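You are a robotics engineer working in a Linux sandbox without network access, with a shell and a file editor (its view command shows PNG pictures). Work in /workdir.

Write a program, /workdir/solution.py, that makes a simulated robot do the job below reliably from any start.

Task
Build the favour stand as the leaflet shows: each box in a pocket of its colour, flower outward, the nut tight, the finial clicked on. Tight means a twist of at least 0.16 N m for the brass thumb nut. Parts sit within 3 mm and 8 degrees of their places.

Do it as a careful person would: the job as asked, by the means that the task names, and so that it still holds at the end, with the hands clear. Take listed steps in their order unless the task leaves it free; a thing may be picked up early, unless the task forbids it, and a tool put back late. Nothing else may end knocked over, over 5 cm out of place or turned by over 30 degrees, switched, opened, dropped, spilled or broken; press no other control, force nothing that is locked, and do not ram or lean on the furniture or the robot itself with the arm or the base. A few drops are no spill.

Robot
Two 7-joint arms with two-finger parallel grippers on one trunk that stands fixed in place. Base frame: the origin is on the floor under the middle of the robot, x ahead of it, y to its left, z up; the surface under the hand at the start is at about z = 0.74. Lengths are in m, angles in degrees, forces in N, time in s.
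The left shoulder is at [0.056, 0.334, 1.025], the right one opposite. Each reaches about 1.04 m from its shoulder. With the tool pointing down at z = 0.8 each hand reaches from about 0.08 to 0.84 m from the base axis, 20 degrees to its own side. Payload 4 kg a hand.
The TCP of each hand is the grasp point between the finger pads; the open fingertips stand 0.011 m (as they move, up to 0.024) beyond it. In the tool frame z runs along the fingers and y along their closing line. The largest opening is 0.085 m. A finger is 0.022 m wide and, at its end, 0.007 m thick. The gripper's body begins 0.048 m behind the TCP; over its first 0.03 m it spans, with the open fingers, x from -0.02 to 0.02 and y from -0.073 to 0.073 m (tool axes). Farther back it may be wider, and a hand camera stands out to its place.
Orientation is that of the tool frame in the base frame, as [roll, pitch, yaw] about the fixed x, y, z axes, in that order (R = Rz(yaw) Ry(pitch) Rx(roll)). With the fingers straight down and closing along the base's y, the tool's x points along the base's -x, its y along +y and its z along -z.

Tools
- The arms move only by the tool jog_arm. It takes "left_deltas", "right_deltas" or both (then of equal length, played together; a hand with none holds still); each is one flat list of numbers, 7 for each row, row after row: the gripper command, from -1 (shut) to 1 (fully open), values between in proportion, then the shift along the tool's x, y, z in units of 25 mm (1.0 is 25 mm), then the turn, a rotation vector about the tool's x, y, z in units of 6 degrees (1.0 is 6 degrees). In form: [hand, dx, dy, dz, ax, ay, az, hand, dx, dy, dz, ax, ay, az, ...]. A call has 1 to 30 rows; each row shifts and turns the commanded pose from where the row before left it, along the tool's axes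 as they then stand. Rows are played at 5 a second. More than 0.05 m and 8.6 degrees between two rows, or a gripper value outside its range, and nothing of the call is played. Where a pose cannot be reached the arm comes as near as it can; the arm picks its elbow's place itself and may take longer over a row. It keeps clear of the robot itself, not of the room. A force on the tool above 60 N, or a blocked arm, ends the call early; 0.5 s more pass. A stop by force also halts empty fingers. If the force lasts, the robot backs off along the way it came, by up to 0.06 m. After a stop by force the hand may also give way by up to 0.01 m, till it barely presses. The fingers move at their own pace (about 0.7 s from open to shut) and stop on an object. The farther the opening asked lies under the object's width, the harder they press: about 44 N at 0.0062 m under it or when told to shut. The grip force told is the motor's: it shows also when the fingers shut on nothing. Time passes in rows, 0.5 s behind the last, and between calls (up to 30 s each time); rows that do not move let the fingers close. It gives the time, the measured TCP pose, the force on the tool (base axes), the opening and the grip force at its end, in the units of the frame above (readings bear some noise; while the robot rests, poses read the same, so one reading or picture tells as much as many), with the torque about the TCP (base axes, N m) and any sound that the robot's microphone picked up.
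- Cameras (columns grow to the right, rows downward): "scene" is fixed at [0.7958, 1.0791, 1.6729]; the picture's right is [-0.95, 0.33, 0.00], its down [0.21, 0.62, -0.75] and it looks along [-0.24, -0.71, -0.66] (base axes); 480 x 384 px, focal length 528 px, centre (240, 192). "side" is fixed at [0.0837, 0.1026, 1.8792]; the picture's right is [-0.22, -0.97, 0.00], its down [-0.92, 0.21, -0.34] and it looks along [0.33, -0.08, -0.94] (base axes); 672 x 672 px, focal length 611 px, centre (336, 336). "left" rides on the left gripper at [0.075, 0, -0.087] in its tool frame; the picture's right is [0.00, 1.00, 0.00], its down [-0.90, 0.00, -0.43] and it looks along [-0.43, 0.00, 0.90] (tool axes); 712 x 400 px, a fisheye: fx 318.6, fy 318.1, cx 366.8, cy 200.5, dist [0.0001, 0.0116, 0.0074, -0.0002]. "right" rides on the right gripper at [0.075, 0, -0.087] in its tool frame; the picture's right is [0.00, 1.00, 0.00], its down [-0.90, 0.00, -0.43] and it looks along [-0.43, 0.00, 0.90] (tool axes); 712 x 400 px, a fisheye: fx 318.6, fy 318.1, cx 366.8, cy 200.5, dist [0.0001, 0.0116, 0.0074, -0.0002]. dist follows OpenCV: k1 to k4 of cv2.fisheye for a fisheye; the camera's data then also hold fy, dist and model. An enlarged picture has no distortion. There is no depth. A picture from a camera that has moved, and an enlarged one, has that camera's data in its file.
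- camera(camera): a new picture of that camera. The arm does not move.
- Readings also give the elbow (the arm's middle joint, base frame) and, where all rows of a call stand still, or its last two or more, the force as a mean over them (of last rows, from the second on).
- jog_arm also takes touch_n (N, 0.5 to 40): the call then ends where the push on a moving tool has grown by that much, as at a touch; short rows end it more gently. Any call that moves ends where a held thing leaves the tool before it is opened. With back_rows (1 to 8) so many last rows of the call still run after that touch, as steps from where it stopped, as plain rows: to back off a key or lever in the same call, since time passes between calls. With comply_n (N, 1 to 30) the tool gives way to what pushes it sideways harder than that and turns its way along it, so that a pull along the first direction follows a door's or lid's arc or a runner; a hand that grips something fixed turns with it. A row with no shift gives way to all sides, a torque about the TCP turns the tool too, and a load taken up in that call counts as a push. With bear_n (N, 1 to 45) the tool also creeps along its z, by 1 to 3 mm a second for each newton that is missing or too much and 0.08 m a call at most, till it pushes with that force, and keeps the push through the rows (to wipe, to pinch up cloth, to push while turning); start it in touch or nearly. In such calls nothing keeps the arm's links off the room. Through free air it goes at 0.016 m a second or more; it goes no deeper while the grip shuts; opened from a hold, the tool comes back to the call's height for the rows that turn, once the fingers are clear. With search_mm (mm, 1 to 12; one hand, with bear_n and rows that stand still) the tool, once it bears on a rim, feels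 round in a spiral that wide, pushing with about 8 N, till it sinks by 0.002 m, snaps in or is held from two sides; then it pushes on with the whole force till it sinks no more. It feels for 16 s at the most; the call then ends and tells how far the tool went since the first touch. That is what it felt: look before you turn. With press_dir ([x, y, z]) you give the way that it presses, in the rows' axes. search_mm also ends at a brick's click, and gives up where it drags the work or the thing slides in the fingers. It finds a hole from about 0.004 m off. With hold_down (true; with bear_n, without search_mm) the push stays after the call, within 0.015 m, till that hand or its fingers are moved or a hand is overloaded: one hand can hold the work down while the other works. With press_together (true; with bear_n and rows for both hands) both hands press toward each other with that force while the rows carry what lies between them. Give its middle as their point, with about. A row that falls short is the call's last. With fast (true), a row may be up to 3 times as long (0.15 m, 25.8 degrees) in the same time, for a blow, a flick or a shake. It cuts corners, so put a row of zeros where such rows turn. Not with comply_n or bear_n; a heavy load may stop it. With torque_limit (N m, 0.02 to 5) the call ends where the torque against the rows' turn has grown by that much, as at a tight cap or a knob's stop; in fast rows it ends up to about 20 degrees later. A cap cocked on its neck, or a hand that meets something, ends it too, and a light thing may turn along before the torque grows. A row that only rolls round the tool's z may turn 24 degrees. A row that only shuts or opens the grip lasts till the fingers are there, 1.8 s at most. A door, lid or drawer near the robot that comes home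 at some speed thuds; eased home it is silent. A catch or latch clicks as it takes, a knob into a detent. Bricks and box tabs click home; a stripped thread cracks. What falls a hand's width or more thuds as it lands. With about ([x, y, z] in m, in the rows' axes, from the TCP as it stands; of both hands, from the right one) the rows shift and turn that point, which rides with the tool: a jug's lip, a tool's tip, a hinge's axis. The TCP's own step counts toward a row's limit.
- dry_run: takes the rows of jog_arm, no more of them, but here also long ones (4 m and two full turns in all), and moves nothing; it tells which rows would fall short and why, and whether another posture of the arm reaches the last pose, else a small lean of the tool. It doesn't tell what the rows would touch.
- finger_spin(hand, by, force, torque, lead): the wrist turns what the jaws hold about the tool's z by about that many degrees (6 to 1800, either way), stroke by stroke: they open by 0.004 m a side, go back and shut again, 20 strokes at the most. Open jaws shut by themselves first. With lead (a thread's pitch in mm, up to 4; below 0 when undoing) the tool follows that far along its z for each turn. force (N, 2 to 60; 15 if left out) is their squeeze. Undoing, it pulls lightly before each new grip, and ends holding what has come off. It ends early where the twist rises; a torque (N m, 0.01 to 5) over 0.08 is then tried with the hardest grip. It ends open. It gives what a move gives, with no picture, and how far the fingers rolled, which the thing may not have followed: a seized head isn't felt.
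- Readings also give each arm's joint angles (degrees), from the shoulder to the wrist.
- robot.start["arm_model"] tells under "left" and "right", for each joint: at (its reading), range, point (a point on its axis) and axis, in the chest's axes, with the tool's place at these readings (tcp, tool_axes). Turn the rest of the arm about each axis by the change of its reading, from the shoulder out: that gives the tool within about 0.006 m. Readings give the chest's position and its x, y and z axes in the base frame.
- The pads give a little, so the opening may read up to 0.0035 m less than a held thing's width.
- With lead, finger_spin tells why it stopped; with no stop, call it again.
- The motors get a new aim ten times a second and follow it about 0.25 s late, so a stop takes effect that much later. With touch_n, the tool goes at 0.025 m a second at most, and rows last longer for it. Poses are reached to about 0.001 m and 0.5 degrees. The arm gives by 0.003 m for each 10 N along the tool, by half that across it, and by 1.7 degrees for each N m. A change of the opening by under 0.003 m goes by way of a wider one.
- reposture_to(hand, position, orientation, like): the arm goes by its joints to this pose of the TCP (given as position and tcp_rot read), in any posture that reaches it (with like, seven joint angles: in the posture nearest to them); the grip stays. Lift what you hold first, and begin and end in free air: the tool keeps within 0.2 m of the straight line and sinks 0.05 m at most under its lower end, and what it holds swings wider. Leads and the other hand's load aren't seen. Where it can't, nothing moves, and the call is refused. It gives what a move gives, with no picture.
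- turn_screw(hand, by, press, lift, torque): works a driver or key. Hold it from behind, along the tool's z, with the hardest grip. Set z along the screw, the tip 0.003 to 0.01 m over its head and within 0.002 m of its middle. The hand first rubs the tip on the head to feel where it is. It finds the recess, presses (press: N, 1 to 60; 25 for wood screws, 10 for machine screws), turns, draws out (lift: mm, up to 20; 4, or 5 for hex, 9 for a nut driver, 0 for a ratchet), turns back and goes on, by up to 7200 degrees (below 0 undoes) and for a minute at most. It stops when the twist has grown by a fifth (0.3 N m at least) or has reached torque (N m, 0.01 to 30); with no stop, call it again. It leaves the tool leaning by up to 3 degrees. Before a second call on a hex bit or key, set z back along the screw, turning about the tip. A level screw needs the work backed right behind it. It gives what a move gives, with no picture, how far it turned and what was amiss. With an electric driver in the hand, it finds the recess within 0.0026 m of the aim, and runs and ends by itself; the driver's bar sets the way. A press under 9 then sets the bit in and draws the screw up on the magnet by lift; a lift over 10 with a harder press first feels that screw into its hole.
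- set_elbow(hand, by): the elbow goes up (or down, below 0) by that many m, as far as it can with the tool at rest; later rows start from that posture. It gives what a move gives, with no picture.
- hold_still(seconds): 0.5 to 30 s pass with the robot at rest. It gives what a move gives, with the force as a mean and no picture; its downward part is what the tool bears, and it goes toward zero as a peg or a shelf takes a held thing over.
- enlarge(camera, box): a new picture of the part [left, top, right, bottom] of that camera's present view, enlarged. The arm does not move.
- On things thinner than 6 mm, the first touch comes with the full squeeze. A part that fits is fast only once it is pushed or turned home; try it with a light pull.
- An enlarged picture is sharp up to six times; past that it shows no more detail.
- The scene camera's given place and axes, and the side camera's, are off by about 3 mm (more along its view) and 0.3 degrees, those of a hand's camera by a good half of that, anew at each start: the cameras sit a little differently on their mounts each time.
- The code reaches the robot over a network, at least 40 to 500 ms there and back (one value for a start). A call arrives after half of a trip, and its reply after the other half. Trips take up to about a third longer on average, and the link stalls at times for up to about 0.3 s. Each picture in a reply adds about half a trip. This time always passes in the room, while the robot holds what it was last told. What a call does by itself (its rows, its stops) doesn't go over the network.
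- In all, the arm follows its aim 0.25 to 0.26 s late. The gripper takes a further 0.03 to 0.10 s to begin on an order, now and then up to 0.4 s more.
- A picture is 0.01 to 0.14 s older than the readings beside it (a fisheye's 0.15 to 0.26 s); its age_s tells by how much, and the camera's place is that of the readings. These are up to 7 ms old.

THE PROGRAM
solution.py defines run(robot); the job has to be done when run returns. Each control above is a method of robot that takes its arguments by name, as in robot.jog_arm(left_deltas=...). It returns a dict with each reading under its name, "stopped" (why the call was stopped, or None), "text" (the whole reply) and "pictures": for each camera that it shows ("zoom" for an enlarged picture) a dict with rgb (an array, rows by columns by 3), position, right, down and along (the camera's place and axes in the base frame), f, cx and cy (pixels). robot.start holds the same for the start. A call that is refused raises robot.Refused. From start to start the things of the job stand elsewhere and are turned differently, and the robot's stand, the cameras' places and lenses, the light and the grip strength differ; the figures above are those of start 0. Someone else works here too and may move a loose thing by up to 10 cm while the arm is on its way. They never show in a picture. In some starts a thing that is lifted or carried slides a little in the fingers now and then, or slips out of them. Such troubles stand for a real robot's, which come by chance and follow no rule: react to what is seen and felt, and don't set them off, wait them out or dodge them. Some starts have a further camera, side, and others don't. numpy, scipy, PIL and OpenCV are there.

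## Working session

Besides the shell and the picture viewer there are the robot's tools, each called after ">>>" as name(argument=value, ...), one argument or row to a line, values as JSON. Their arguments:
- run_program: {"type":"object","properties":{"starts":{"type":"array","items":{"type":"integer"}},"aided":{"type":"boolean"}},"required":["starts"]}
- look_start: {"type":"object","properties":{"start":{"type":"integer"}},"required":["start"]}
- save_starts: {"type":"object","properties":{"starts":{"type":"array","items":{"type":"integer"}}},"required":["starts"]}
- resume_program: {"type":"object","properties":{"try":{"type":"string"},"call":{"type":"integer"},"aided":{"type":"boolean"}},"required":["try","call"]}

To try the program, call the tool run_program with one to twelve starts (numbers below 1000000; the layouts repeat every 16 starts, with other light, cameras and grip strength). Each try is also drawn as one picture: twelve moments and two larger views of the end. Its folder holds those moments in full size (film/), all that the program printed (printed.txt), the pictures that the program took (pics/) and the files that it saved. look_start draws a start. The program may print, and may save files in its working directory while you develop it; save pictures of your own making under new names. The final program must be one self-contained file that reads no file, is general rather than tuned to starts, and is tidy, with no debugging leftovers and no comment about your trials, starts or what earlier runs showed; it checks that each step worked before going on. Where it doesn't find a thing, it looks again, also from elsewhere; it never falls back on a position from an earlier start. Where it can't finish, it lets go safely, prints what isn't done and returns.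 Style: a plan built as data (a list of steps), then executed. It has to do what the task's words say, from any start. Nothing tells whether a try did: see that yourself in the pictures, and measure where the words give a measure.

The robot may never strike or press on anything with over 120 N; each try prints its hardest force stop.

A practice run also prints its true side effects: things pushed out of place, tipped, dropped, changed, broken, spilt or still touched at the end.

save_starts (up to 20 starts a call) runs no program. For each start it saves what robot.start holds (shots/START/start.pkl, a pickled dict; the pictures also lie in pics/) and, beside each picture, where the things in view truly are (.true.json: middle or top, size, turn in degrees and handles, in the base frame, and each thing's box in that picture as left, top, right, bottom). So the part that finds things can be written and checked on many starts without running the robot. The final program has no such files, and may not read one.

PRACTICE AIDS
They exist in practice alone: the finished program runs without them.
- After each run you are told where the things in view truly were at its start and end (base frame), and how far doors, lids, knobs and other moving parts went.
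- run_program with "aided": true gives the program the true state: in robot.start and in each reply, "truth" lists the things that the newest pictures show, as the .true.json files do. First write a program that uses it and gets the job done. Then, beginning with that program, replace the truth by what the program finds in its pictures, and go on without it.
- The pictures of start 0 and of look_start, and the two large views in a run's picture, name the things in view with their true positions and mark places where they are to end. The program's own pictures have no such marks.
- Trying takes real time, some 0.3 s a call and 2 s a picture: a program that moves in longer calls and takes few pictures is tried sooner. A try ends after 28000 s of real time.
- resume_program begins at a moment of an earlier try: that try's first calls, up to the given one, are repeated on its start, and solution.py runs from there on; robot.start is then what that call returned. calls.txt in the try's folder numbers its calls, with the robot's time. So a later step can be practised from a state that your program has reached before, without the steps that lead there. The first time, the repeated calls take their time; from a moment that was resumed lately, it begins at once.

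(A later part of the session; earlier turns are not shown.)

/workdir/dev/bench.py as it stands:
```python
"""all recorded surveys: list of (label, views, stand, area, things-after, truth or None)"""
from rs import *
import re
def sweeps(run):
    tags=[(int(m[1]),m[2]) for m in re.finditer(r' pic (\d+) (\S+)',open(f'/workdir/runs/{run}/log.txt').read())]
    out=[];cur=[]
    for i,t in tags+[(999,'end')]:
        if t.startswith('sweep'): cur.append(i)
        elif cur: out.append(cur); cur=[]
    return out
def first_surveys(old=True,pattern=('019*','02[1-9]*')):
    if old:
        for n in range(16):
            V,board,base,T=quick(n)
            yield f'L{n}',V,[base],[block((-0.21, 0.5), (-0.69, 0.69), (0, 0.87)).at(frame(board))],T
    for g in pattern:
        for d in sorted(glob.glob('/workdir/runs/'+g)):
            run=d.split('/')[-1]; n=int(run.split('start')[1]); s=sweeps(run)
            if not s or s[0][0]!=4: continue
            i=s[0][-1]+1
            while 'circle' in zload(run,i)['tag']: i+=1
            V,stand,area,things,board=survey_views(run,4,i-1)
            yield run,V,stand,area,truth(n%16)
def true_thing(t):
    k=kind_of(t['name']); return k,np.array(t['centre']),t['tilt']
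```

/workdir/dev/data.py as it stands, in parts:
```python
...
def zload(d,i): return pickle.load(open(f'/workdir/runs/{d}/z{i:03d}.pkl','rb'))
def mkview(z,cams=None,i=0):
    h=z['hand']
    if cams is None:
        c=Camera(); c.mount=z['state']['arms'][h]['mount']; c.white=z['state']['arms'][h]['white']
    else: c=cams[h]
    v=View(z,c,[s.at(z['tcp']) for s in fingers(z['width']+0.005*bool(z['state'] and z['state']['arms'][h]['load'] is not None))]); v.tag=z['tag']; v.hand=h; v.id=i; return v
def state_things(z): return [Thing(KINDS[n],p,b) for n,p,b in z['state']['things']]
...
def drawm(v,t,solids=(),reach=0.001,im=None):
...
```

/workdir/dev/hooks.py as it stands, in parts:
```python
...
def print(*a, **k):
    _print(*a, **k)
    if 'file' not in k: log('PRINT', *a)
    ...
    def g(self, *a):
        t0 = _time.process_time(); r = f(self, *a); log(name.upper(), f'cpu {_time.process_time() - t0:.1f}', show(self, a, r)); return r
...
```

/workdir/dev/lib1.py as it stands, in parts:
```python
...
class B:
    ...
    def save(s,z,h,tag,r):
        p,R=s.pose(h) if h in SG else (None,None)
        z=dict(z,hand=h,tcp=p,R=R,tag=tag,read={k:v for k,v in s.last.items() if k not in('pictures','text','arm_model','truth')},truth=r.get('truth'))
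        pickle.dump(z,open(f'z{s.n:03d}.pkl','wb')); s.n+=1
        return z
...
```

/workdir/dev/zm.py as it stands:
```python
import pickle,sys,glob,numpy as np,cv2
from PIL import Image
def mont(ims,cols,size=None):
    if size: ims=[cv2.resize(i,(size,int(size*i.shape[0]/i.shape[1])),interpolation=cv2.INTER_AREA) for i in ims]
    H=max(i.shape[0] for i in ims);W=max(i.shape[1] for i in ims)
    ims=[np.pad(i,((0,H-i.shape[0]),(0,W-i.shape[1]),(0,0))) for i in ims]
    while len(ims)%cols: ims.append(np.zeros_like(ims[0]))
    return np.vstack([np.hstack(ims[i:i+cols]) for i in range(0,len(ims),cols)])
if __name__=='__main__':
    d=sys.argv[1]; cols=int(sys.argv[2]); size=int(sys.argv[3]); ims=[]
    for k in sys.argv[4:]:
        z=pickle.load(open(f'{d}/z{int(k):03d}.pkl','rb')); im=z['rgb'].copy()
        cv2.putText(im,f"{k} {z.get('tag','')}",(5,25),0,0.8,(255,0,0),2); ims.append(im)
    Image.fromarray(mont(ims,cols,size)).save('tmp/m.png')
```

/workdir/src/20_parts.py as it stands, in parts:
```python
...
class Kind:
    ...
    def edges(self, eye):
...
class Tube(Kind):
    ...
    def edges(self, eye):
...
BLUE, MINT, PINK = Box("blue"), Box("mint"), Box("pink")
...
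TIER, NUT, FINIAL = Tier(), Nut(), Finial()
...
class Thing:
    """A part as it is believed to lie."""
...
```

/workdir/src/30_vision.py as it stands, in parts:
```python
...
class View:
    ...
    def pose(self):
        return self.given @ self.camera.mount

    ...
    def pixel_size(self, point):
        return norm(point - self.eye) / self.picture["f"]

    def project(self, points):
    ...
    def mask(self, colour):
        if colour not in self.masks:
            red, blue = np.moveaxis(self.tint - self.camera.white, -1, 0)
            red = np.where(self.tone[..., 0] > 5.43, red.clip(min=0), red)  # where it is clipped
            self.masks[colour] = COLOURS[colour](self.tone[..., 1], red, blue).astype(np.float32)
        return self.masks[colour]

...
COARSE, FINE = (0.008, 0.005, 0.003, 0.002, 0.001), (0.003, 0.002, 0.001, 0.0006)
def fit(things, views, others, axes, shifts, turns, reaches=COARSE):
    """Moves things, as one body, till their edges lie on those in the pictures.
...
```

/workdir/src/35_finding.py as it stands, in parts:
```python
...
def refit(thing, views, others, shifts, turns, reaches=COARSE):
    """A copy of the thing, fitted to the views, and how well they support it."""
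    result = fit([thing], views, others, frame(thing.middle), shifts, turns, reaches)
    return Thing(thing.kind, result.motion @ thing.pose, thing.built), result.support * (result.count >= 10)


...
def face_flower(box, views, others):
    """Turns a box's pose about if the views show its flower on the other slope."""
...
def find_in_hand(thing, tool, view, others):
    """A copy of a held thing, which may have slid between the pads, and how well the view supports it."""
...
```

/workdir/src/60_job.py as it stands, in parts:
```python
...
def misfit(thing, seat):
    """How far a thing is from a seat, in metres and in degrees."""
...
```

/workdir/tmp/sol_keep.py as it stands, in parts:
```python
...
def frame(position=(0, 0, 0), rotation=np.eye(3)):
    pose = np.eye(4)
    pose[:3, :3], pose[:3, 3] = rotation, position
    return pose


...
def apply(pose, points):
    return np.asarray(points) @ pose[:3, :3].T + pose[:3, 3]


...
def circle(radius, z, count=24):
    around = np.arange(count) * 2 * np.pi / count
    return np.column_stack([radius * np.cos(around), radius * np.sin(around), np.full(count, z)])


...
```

View /workdir/tmp/m.png

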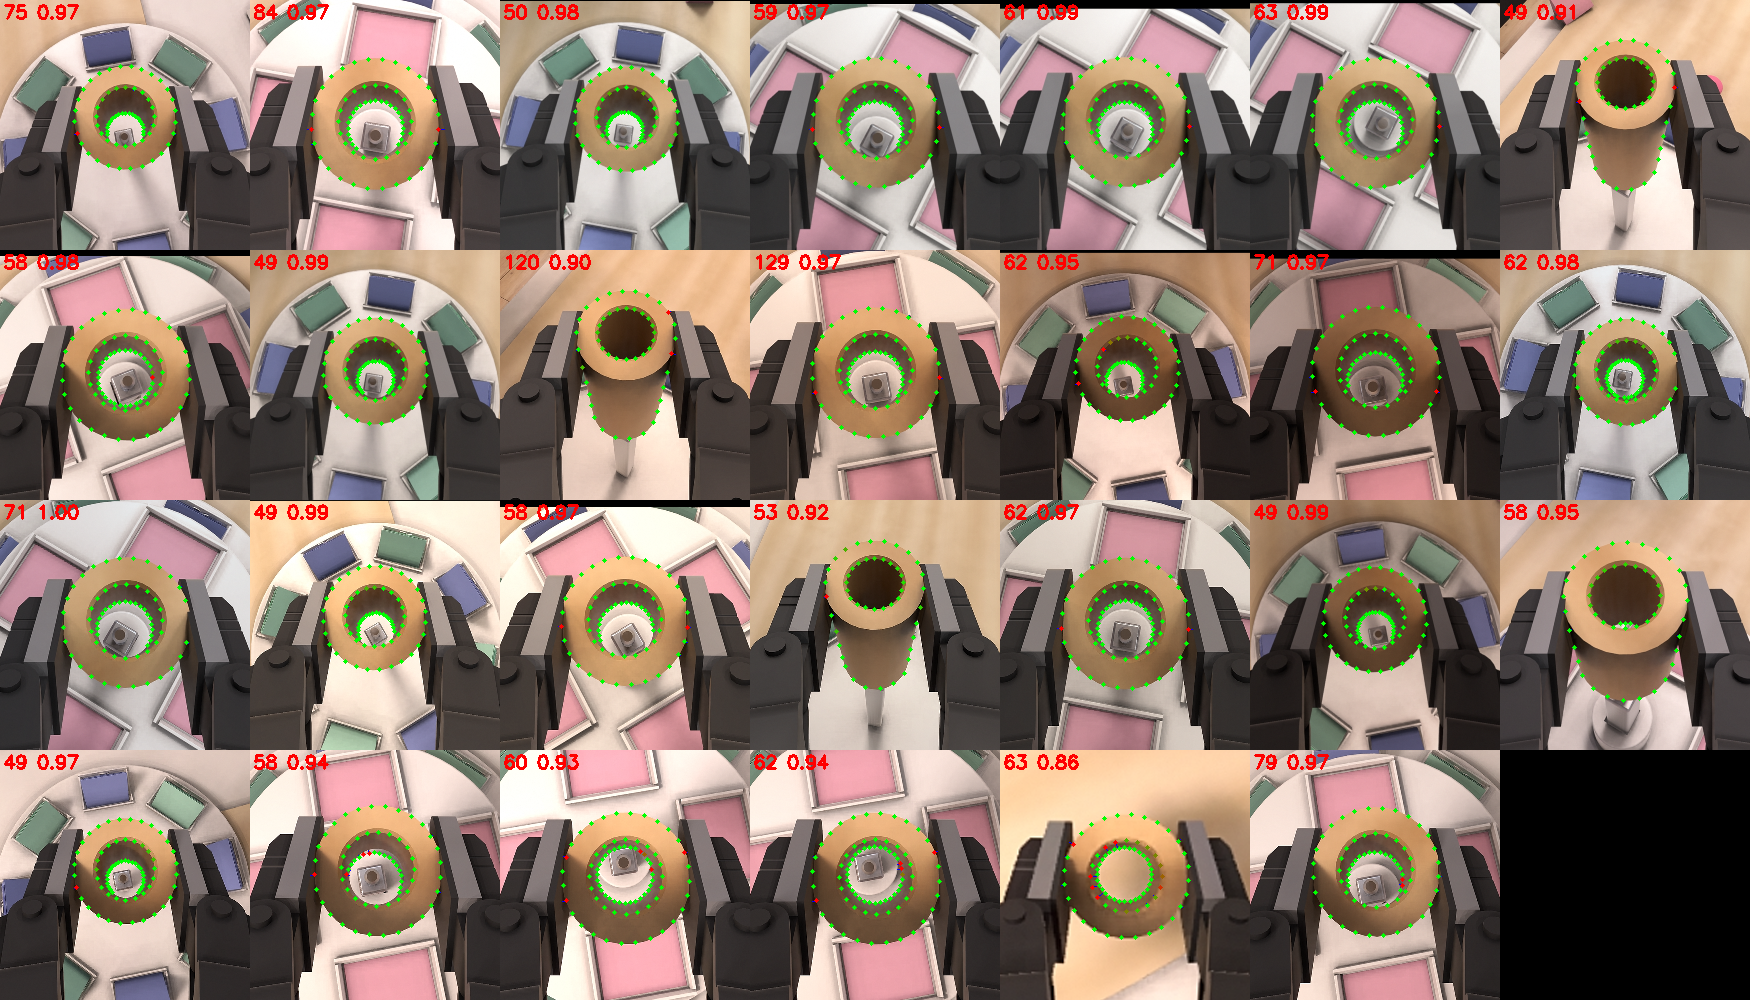

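```bash
cd /workdir; W=130 dev/lg 021_start45 425 860 | grep -vE 'fit base|FOUND|REFUSED' | head -64; echo; W=130 dev/lg 021_start45 1400 1600 | grep -B12 -A3 'did not go' | grep -v 'fit '| head -30; echo;  W=130 dev/lg 021_start42 0 9999 | grep -B14 -A1 'did not go'
```

```text
432 PICK_UP True blue box[0.3779,-0.0658,0.8313]t0.1y-90
437 PRINT Looking again: the blue box has left the fingers.
489 CHOOSE right blue box[0.4995,-0.0193,0.7889]t1.3y-10 grasp 1 cost 2.2 open 0.062 -> [0.515,-0.012,0.762] True
515 fit blue box 1 [74] d [1.2,2.86,0.02] [7.7,-3.6,-0.1] sup 0.61 28
522 PICK_UP True blue box[0.4997,-0.0165,0.8487]t9.6y-11
524 hand blue box 75 [0.1,0.4,-8.5] [-0.2,-13.9,-0.4] sup 0.95
532 LOWER False err [0.26,-0.99,8.58]
533 hand blue box 76 [0.3,-0.1,0.3] [-0.1,0.2,-0.2] sup 0.94
540 LOWER False err [-0.15,0.26,8.22]
541 hand blue box 77 [0.2,-0.1,-0.1] [-0.1,-0.3,0.3] sup 0.94
548 LOWER False err [0.12,-0.4,7.97]
549 SEAT_LOAD False
553 hand blue box 78 [0.2,0.2,0.5] [0.3,1.9,0.3] sup 0.86
559 SET_ASIDE 
559 PRINT Looking again: the blue box did not go in.
614 CHOOSE right blue box[0.3794,-0.0663,0.7711]t0.0y29 grasp 1 cost 2.3 open 0.062 -> [0.515,-0.012,0.762] True
641 fit blue box 1 [91] d [0.23,-0.72,-0.47] [-0.0,-0.0,0.1] sup 1.0 28
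641 fit blue box 1 [91] d [-0.04,0.06,-0.02] [0.0,0.0,-0.1] sup 1.0 28
649 PICK_UP True blue box[0.3795,-0.0672,0.8314]t0.2y29
651 hand blue box 92 [0.3,0.1,-0.4] [0.2,-0.4,0.0] sup 0.9
655 PRINT Looking again: the blue box has left the fingers.
707 CHOOSE left mint box[0.4958,0.3255,0.771]t0.0y108 grasp 12 cost 0.8 open 0.062 -> [0.442,0.164,0.762] True
732 fit mint box 1 [105] d [0.18,-0.72,-0.89] [-0.4,1.0,-0.3] sup 1.0 28
732 fit mint box 1 [105] d [0.42,0.13,-0.07] [-0.0,0.0,-0.1] sup 1.0 28
740 PICK_UP True mint box[0.497,0.3241,0.831]t0.2y107
749 hand mint box 106 [-0.2,0.7,0.8] [0.1,-0.9,-0.5] sup 0.87
755 LOWER True err [0.04,-0.18,1.42]
755 SEAT_LOAD True
758 fit mint box 1 [107] d [-1.03,0.36,-0.26] [-0.2,-0.1,0.1] sup 1.0 19
758 CONFIRM mint box[0.441,0.1646,0.7848]t0.1y-135 misfit [1.1,0.2]
758 CHOOSE left mint box[0.4126,0.2623,0.7708]t0.0y-170 grasp 12 cost 1.3 open 0.062 -> [0.589,0.02,0.762] True
763 fit mint box 1 [108] d [0.14,-0.52,-0.65] [-1.1,-0.1,-0.1] sup 1.0 28
763 fit mint box 1 [108] d [-0.08,0.43,-0.05] [-0.0,-0.0,0.1] sup 1.0 28
770 PICK_UP True mint box[0.4118,0.2622,0.8309]t0.3y-170
779 hand mint box 109 [-2.1,-0.9,0.6] [0.3,-1.2,0.2] sup 0.9
785 LOWER True err [-0.46,0.05,1.64]
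785 SEAT_LOAD True
788 fit mint box 1 [110] d [0.57,-1.14,-0.27] [0.2,-0.3,-0.5] sup 1.0 19
788 CONFIRM mint box[0.5888,0.0172,0.7846]t0.3y45 misfit [1.4,0.5]
788 CHOOSE left mint box[0.3357,0.4115,0.7709]t0.0y92 grasp 16 cost 2.0 open 0.062 -> [0.442,0.018,0.762] True
796 fit mint box 1 [111] d [0.27,-0.45,-0.8] [-0.4,1.6,0.5] sup 1.0 28
796 fit mint box 1 [111] d [0.55,0.09,-0.07] [-0.0,0.0,-0.7] sup 0.98 28
803 PICK_UP True mint box[0.3367,0.4103,0.8317]t0.3y92
809 hand mint box 112 [-0.1,1.3,3.1] [0.6,-0.4,-0.2] sup 0.87
814 LOWER True err [-0.38,-0.1,1.56]
814 SEAT_LOAD True
817 fit mint box 1 [113] d [-0.62,-0.97,-0.51] [0.8,0.4,1.0] sup 1.0 20
817 CONFIRM mint box[0.4418,0.0174,0.7844]t0.9y-44 misfit [1.3,1.5]
817 CHOOSE left mint box[0.7663,0.4115,0.763]t0.0y-141 grasp 7 cost 4.2 open 0.062 -> [0.588,0.164,0.762] True
826 fit mint box 1 [114] d [0.5,-0.95,-0.28] [-0.2,-0.1,-0.8] sup 0.98 28
826 fit mint box 1 [114] d [0.06,-0.09,-0.01] [-0.0,-0.0,0.0] sup 0.99 28
833 PICK_UP True mint box[0.7663,0.4106,0.8228]t0.0y-142
838 hand mint box 115 [-1.3,0.3,3.6] [0.0,-0.9,0.1] sup 1.0
844 LOWER True err [-0.41,-0.19,0.55]
844 SEAT_LOAD True
846 fit mint box 1 [116] d [-0.22,-0.46,-0.08] [0.6,0.0,-1.2] sup 1.0 12
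846 CONFIRM mint box[0.5871,0.1631,0.7849]t0.5y134 misfit [0.5,1.3]
846 CHOOSE right long pillar[0.5145,-0.398,0.7558]t90.0y-179 grasp 1 cost 7.5 open 0.048 -> [0.515,0.091,0.762] True
859 fit long pillar 1 [118] d [-0.14,-2.1,-1.32] [-0.0,0.2,-0.1] sup 0.68 48
859 fit long pillar 1 [118] d [-0.02,1.47,-0.09] [-0.0,0.0,0.0] sup 0.63 48


899 fit finial 1 [82] d [-0.01,0.06,0.09] [0.0,0.0,-1.7] sup 1.0 28
906 PICK_UP True finial[0.4821,0.053,0.8244]t0.1y7
909 fit base 17 [83] d [0.09,-0.35,-0.0] [0.0,0.0,0.4] sup 0.86 95
909 hand finial 84 [9.0,-0.7,-10.0] [0.2,-1.2,-0.3] sup 0.82
924 LOWER False err [0.5,5.0,15.33]
925 fit base 17 [85] d [0.17,-0.58,0.0] [0.0,0.0,0.0] sup 0.83 95
925 hand finial 86 [-1.7,0.0,1.5] [0.3,-0.0,0.2] sup 0.87
939 LOWER False err [-1.05,-8.08,5.58]
940 fit base 17 [87] d [0.08,0.05,-0.0] [0.0,0.0,0.1] sup 0.83 111
940 hand finial 88 [-0.3,0.2,-1.9] [0.2,-0.0,0.3] sup 0.8
954 LOWER False err [-0.01,-4.36,10.01]
955 SEAT_LOAD False
958 hand finial 89 [-7.1,-0.7,6.0] [-0.3,-1.3,-0.3] sup 0.83
965 SET_ASIDE 
965 PRINT Looking again: the finial did not go in.
1020 fit base 17 [90,91,92,93,94,95,96,97,98,99,100,101] d [-0.38,0.88,0.0] [-0.0,-0.0,0.0] sup 0.82 1204
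```

```bash
cd /workdir; cat > tmp/v2.py <<'E'
"""overlay of in-hand / state things: v2.py RUN:id ..."""
from data import *
from zm import mont
from PIL import Image
ims=[]
for a in sys.argv[2:]:
    run,i=a.split(':'); i=int(i); z=zload(run,i); v=mkview(z,i=i); th=state_things(z); k=z['state']['arms'][z['hand']]['load']
    im=z['rgb'].copy(); txt=''
    if k is not None:
        s,ag=find_in_hand(th[k],z['tcp'],v,[o for o in th if o is not th[k]]); im=drawm(v,s); txt=f'{ag:.2f}'
    if im.shape[1]>im.shape[0]*1.5: im=im[40:400,186:546].copy()
    im=cv2.resize(im,(420,420)); cv2.putText(im,f'{run[-2:]}:{i} {txt}',(3,20),0,0.7,(255,0,0),2); ims.append(im)
Image.fromarray(mont(ims,int(sys.argv[1]))).save('/workdir/tmp/m.png')
E
W=130 dev/lg 021_start45 0 9999 | grep -B12 -A3 'pink box did not go' | grep -v 'fit '; dev/py tmp/v2.py 4 021_start45:{74,75,76,92,142,143} 021_start42:{82,84,86,88,89,105}
```

```text
1340 hand pink box 149 [1.0,1.8,-2.9] [0.2,-5.4,1.6] sup 0.99
1348 LOWER False err [-0.18,0.67,3.51]
1350 hand pink box 150 [0.4,-2.2,0.3] [-0.5,-1.6,-0.1] sup 0.84
1357 LOWER False err [0.52,-0.14,3.75]
1359 hand pink box 151 [-0.1,-0.3,-0.1] [0.2,0.4,-0.4] sup 0.9
1366 LOWER False err [0.12,-0.72,3.11]
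1368 SEAT_LOAD False
1372 hand pink box 152 [-0.0,1.3,0.4] [0.2,-1.1,0.5] sup 0.82
1379 SET_ASIDE 
1379 PRINT Looking again: the pink box did not go in.
1433 FOUND 2 pink box[0.3783,-0.1048,0.7709]t0.0y-118 finial[0.4209,-0.265,0.7633]t0.0y92
```

View /workdir/tmp/m.png

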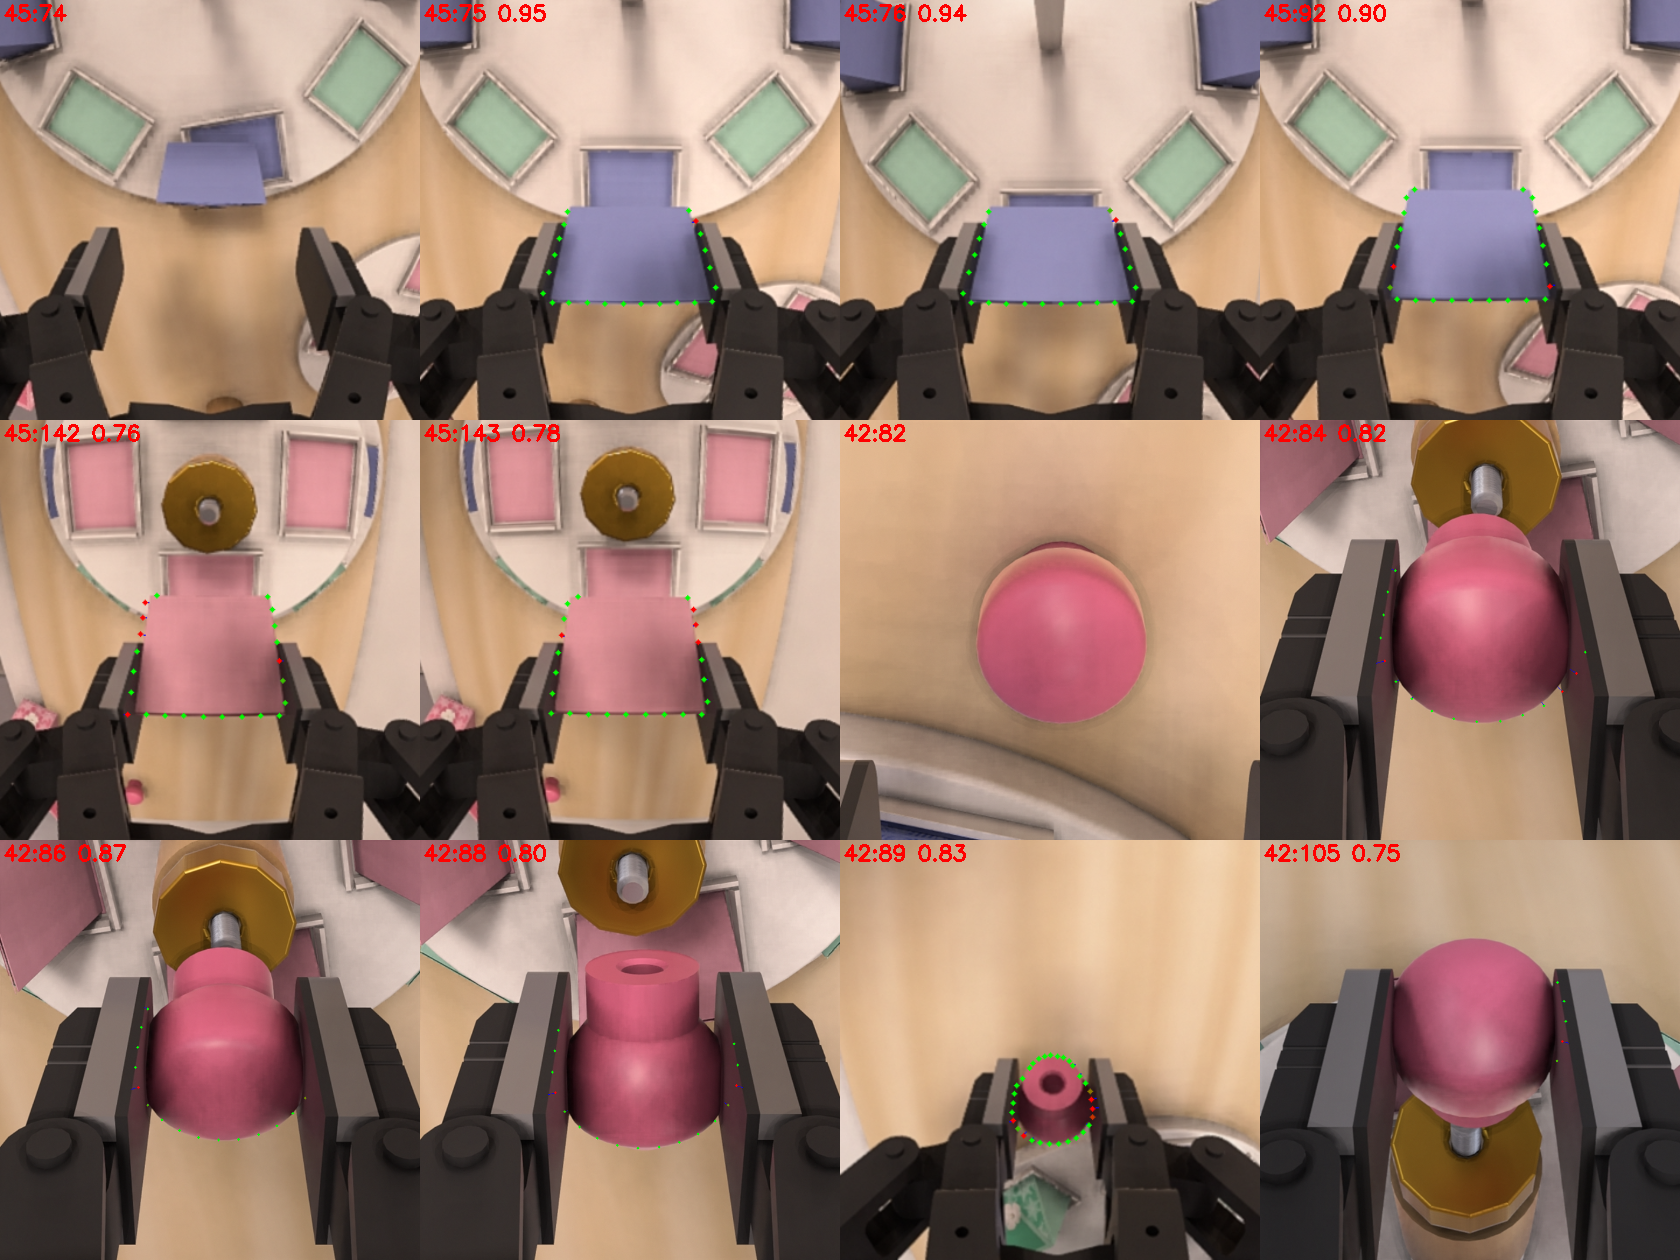

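```bash
cd /workdir; cat > tmp/v3.py <<'E'
from data import *
from zm import mont
from PIL import Image
ims=[]
for a in sys.argv[1:]:
    run,i=a.split(':'); i=int(i); z=zload(run,i); v=mkview(z,i=i); th=state_things(z); k=z['state']['arms'][z['hand']]['load']; t=th[k]
    p=v.project(t.middle); h=0.042/v.pixel_size(t.middle); size=420
    s=size/(2*h); M=np.array([[s,0,size/2-s*p[0]],[0,s,size/2-s*p[1]]])
    im=cv2.warpAffine(z['rgb'],M,(size,size),flags=cv2.INTER_CUBIC); im=(255*(im/255.)**0.6).astype(np.uint8)
    mk=np.dstack([cv2.warpAffine((v.mask(t.kind.colour).clip(0,1)*255).astype(np.uint8),M,(size,size))]*3)
    for e in t.kind.edges(apply(inv(t.pose),v.eye)):
        for q in v.project(apply(t.pose,e.points)):
            q=tuple((M@[*q,1]).round().astype(int)); cv2.circle(im,q,1,(255,255,0),-1); cv2.circle(mk,q,2,(255,0,0),-1)
    cv2.putText(im,f'{run[-2:]}:{i}',(3,20),0,0.7,(255,0,0),2); ims.append(np.vstack([im,mk]))
    row=int(p[1]); c=v.project(apply(z['tcp'],[0,z['width']/2,0]))[0]
    print(a,z['rgb'][row,int(c)-6:int(c)+14:2].tolist())
Image.fromarray(mont(ims,4)).save('/workdir/tmp/m.png')
E
dev/py tmp/v3.py 021_start45:{75,149} 021_start41:41 021_start42:84
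```

```text
021_start45:75 [[89, 85, 111], [88, 84, 108], [72, 69, 86], [39, 35, 44], [39, 36, 41], [45, 40, 42], [62, 55, 52], [64, 54, 49], [133, 117, 111], [141, 123, 115]]
021_start45:149 [[38, 15, 18], [32, 15, 17], [29, 15, 17], [28, 14, 16], [31, 17, 18], [35, 22, 23], [38, 25, 24], [46, 37, 33], [46, 37, 32], [86, 73, 67]]
021_start41:41 [[121, 154, 140], [120, 151, 137], [104, 131, 119], [56, 71, 65], [46, 53, 50], [50, 54, 51], [52, 53, 51], [65, 64, 63], [112, 110, 110], [130, 127, 127]]
021_start42:84 [[50, 43, 41], [50, 43, 41], [49, 42, 40], [49, 42, 40], [59, 50, 46], [110, 97, 92], [113, 98, 91], [113, 99, 92], [112, 99, 90], [113, 99, 91]]
```

View /workdir/tmp/m.png

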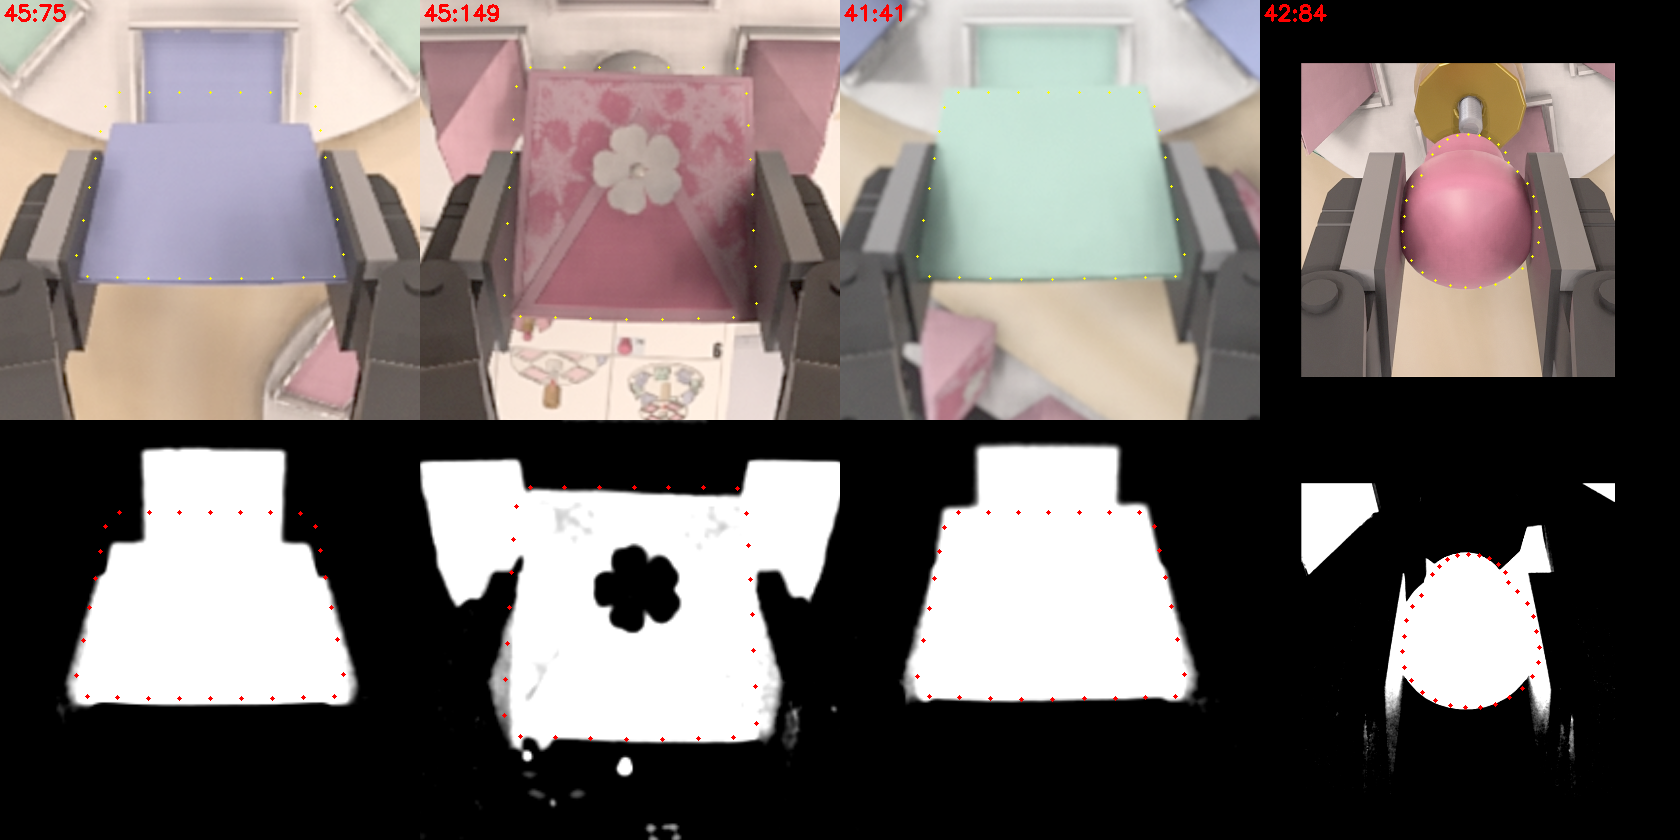

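```bash
cd /workdir; cat > tmp/i2.py <<'E'
from bench import *
rows=[]
for d in sorted(glob.glob('/workdir/runs/02*_start*'))+sorted(glob.glob('/workdir/runs/019_start*')):
    run=d.split('/')[-1]; done=0
    for s in sweeps(run)[::-1]:
        if len(s)>13: s=s[:12]
        z=zload(run,s[-1]); th=state_things(z)
        if sum(t.built for t in th)<5 or done>1: continue
        done+=1
        V=[mkview(zload(run,i),i=i) for i in s]
        base=th[0]; tier=[t for t in th if t.kind is TIER and t.built]
        out=[]
        for b in [t for t in th if t.built and isinstance(t.kind,Box)]:
            par=tier[0] if b.kind is PINK else base
            seat=min((par.pose@p for c,p in par.kind.pockets),key=lambda p:norm(p[:3,3]-b.pose[:3,3]))
            o=[t for t in th if t is not b]; g=Thing(b.kind,seat,True)
            r1=fit([g],V,o,frame(g.middle),[0.001]*3,[1.5]*3,FINE)
            s2,a2=refit(g,V,o,[0.004]*3,[8]*3)
            f=face_flower(Thing(b.kind,seat,True),V,o)
            m=misfit(s2,seat); rows.append((r1.support,r1.count,a2,m[0]*1e3,m[1],f,run,s[0],b.kind.name))
rows.sort(); print(len(rows))
for r in rows[:8]: print([round(float(x),2) for x in r[:5]],r[5:])
print('worst misfit');
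for r in sorted(rows,key=lambda r:-r[3]/3-r[4]/7)[:8]: print([round(float(x),2) for x in r[:5]],r[5:])
print('flower',[r[5:] for r in rows if not r[5]])
E
time dev/py tmp/i2.py; W=150 dev/lg 021_start41 0 9999 | grep -B13 -m1 'does not sit'
```

```text
225
[0.73, 39.0, 0.7, 1.85, 2.8] (np.True_, '019_start36', 206, 'mint box')
[0.8, 51.0, 0.79, 1.26, 1.55] (np.True_, '019_start36', 206, 'blue box')
[0.81, 75.0, 0.88, 2.84, 1.55] (np.True_, '019_start36', 192, 'blue box')
[0.82, 69.0, 0.82, 3.67, 0.62] (np.True_, '020_start38', 221, 'mint box')
[0.83, 49.0, 0.83, 1.92, 2.28] (np.True_, '019_start37', 193, 'blue box')
[0.83, 81.0, 0.84, 0.48, 1.0] (np.True_, '020_start38', 221, 'blue box')
[0.84, 39.0, 0.86, 1.81, 2.76] (np.True_, '019_start37', 193, 'mint box')
[0.84, 49.0, 0.87, 0.85, 1.09] (np.True_, '021_start45', 153, 'mint box')
worst misfit
[0.9, 60.0, 0.99, 3.61, 7.75] (np.True_, '021_start42', 90, 'blue box')
[0.95, 58.0, 1.0, 3.35, 6.29] (np.True_, '021_start42', 107, 'blue box')
[0.93, 114.0, 0.91, 4.33, 2.03] (np.True_, '021_start41', 247, 'pink box')
[0.93, 114.0, 0.93, 4.04, 2.22] (np.True_, '021_start41', 220, 'pink box')
[0.97, 64.0, 0.97, 4.21, 1.51] (np.True_, '021_start41', 247, 'pink box')
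[0.98, 64.0, 0.97, 3.97, 0.82] (np.True_, '021_start41', 220, 'pink box')
[0.93, 112.0, 0.95, 3.25, 2.03] (np.True_, '021_start41', 247, 'pink box')
[0.95, 112.0, 0.97, 2.84, 2.96] (np.True_, '021_start41', 220, 'pink box')
flower []
1093 fit upper tier 5 [90,91,92,93,94,95,96,97,98,99,100,101] d [-0.25,-0.4,-0.0] [-0.0,-0.0,-0.2] sup 0.92 387
1093 fit blue box 1 [90,91,92,93,94,95,96,97,98,99,100,101] d [1.5,1.09,-0.36] [-0.3,-2.1,1.0] sup 0.95 91
1093 fit blue box 1 [90,91,92,93,94,95,96,97,98,99,100,101] d [3.38,-1.09,-0.01] [0.3,-0.6,-0.0] sup 1.0 64
1093 fit blue box 1 [90,91,92,93,94,95,96,97,98,99,100,101] d [0.35,0.09,0.36] [0.7,-0.4,0.7] sup 1.0 61
1093 fit blue box 1 [90,91,92,93,94,95,96,97,98,99,100,101] d [3.09,-2.35,-1.02] [-1.8,0.1,1.3] sup 0.96 52
1093 fit mint box 1 [90,91,92,93,94,95,96,97,98,99,100,101] d [1.05,-0.62,-0.52] [-1.9,0.2,0.9] sup 0.96 73
1093 fit mint box 1 [90,91,92,93,94,95,96,97,98,99,100,101] d [1.25,-1.98,0.23] [-0.5,1.5,1.6] sup 1.0 38
1093 fit mint box 1 [90,91,92,93,94,95,96,97,98,99,100,101] d [2.79,1.06,-0.05] [0.3,0.3,1.6] sup 0.99 64
1093 fit mint box 1 [90,91,92,93,94,95,96,97,98,99,100,101] d [3.05,-0.84,-0.62] [-2.0,0.2,1.7] sup 0.92 45
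1093 fit pink box 1 [90,91,92,93,94,95,96,97,98,99,100,101] d [0.49,0.66,0.43] [-1.6,-0.2,-1.4] sup 0.95 115
1093 fit pink box 1 [90,91,92,93,94,95,96,97,98,99,100,101] d [0.24,0.44,-0.54] [2.9,0.4,-0.5] sup 0.98 114
1093 fit pink box 1 [90,91,92,93,94,95,96,97,98,99,100,101] d [-0.39,0.12,-0.78] [-1.3,0.9,0.5] sup 0.97 90
1093 fit pink box 1 [90,91,92,93,94,95,96,97,98,99,100,101] d [-0.63,-0.76,-1.29] [-1.0,0.8,0.7] sup 0.97 63
1093 PRINT Looking again: a blue box does not sit in its place.
real	0m23.614s
user	0m23.531s
sys	0m0.184s
```

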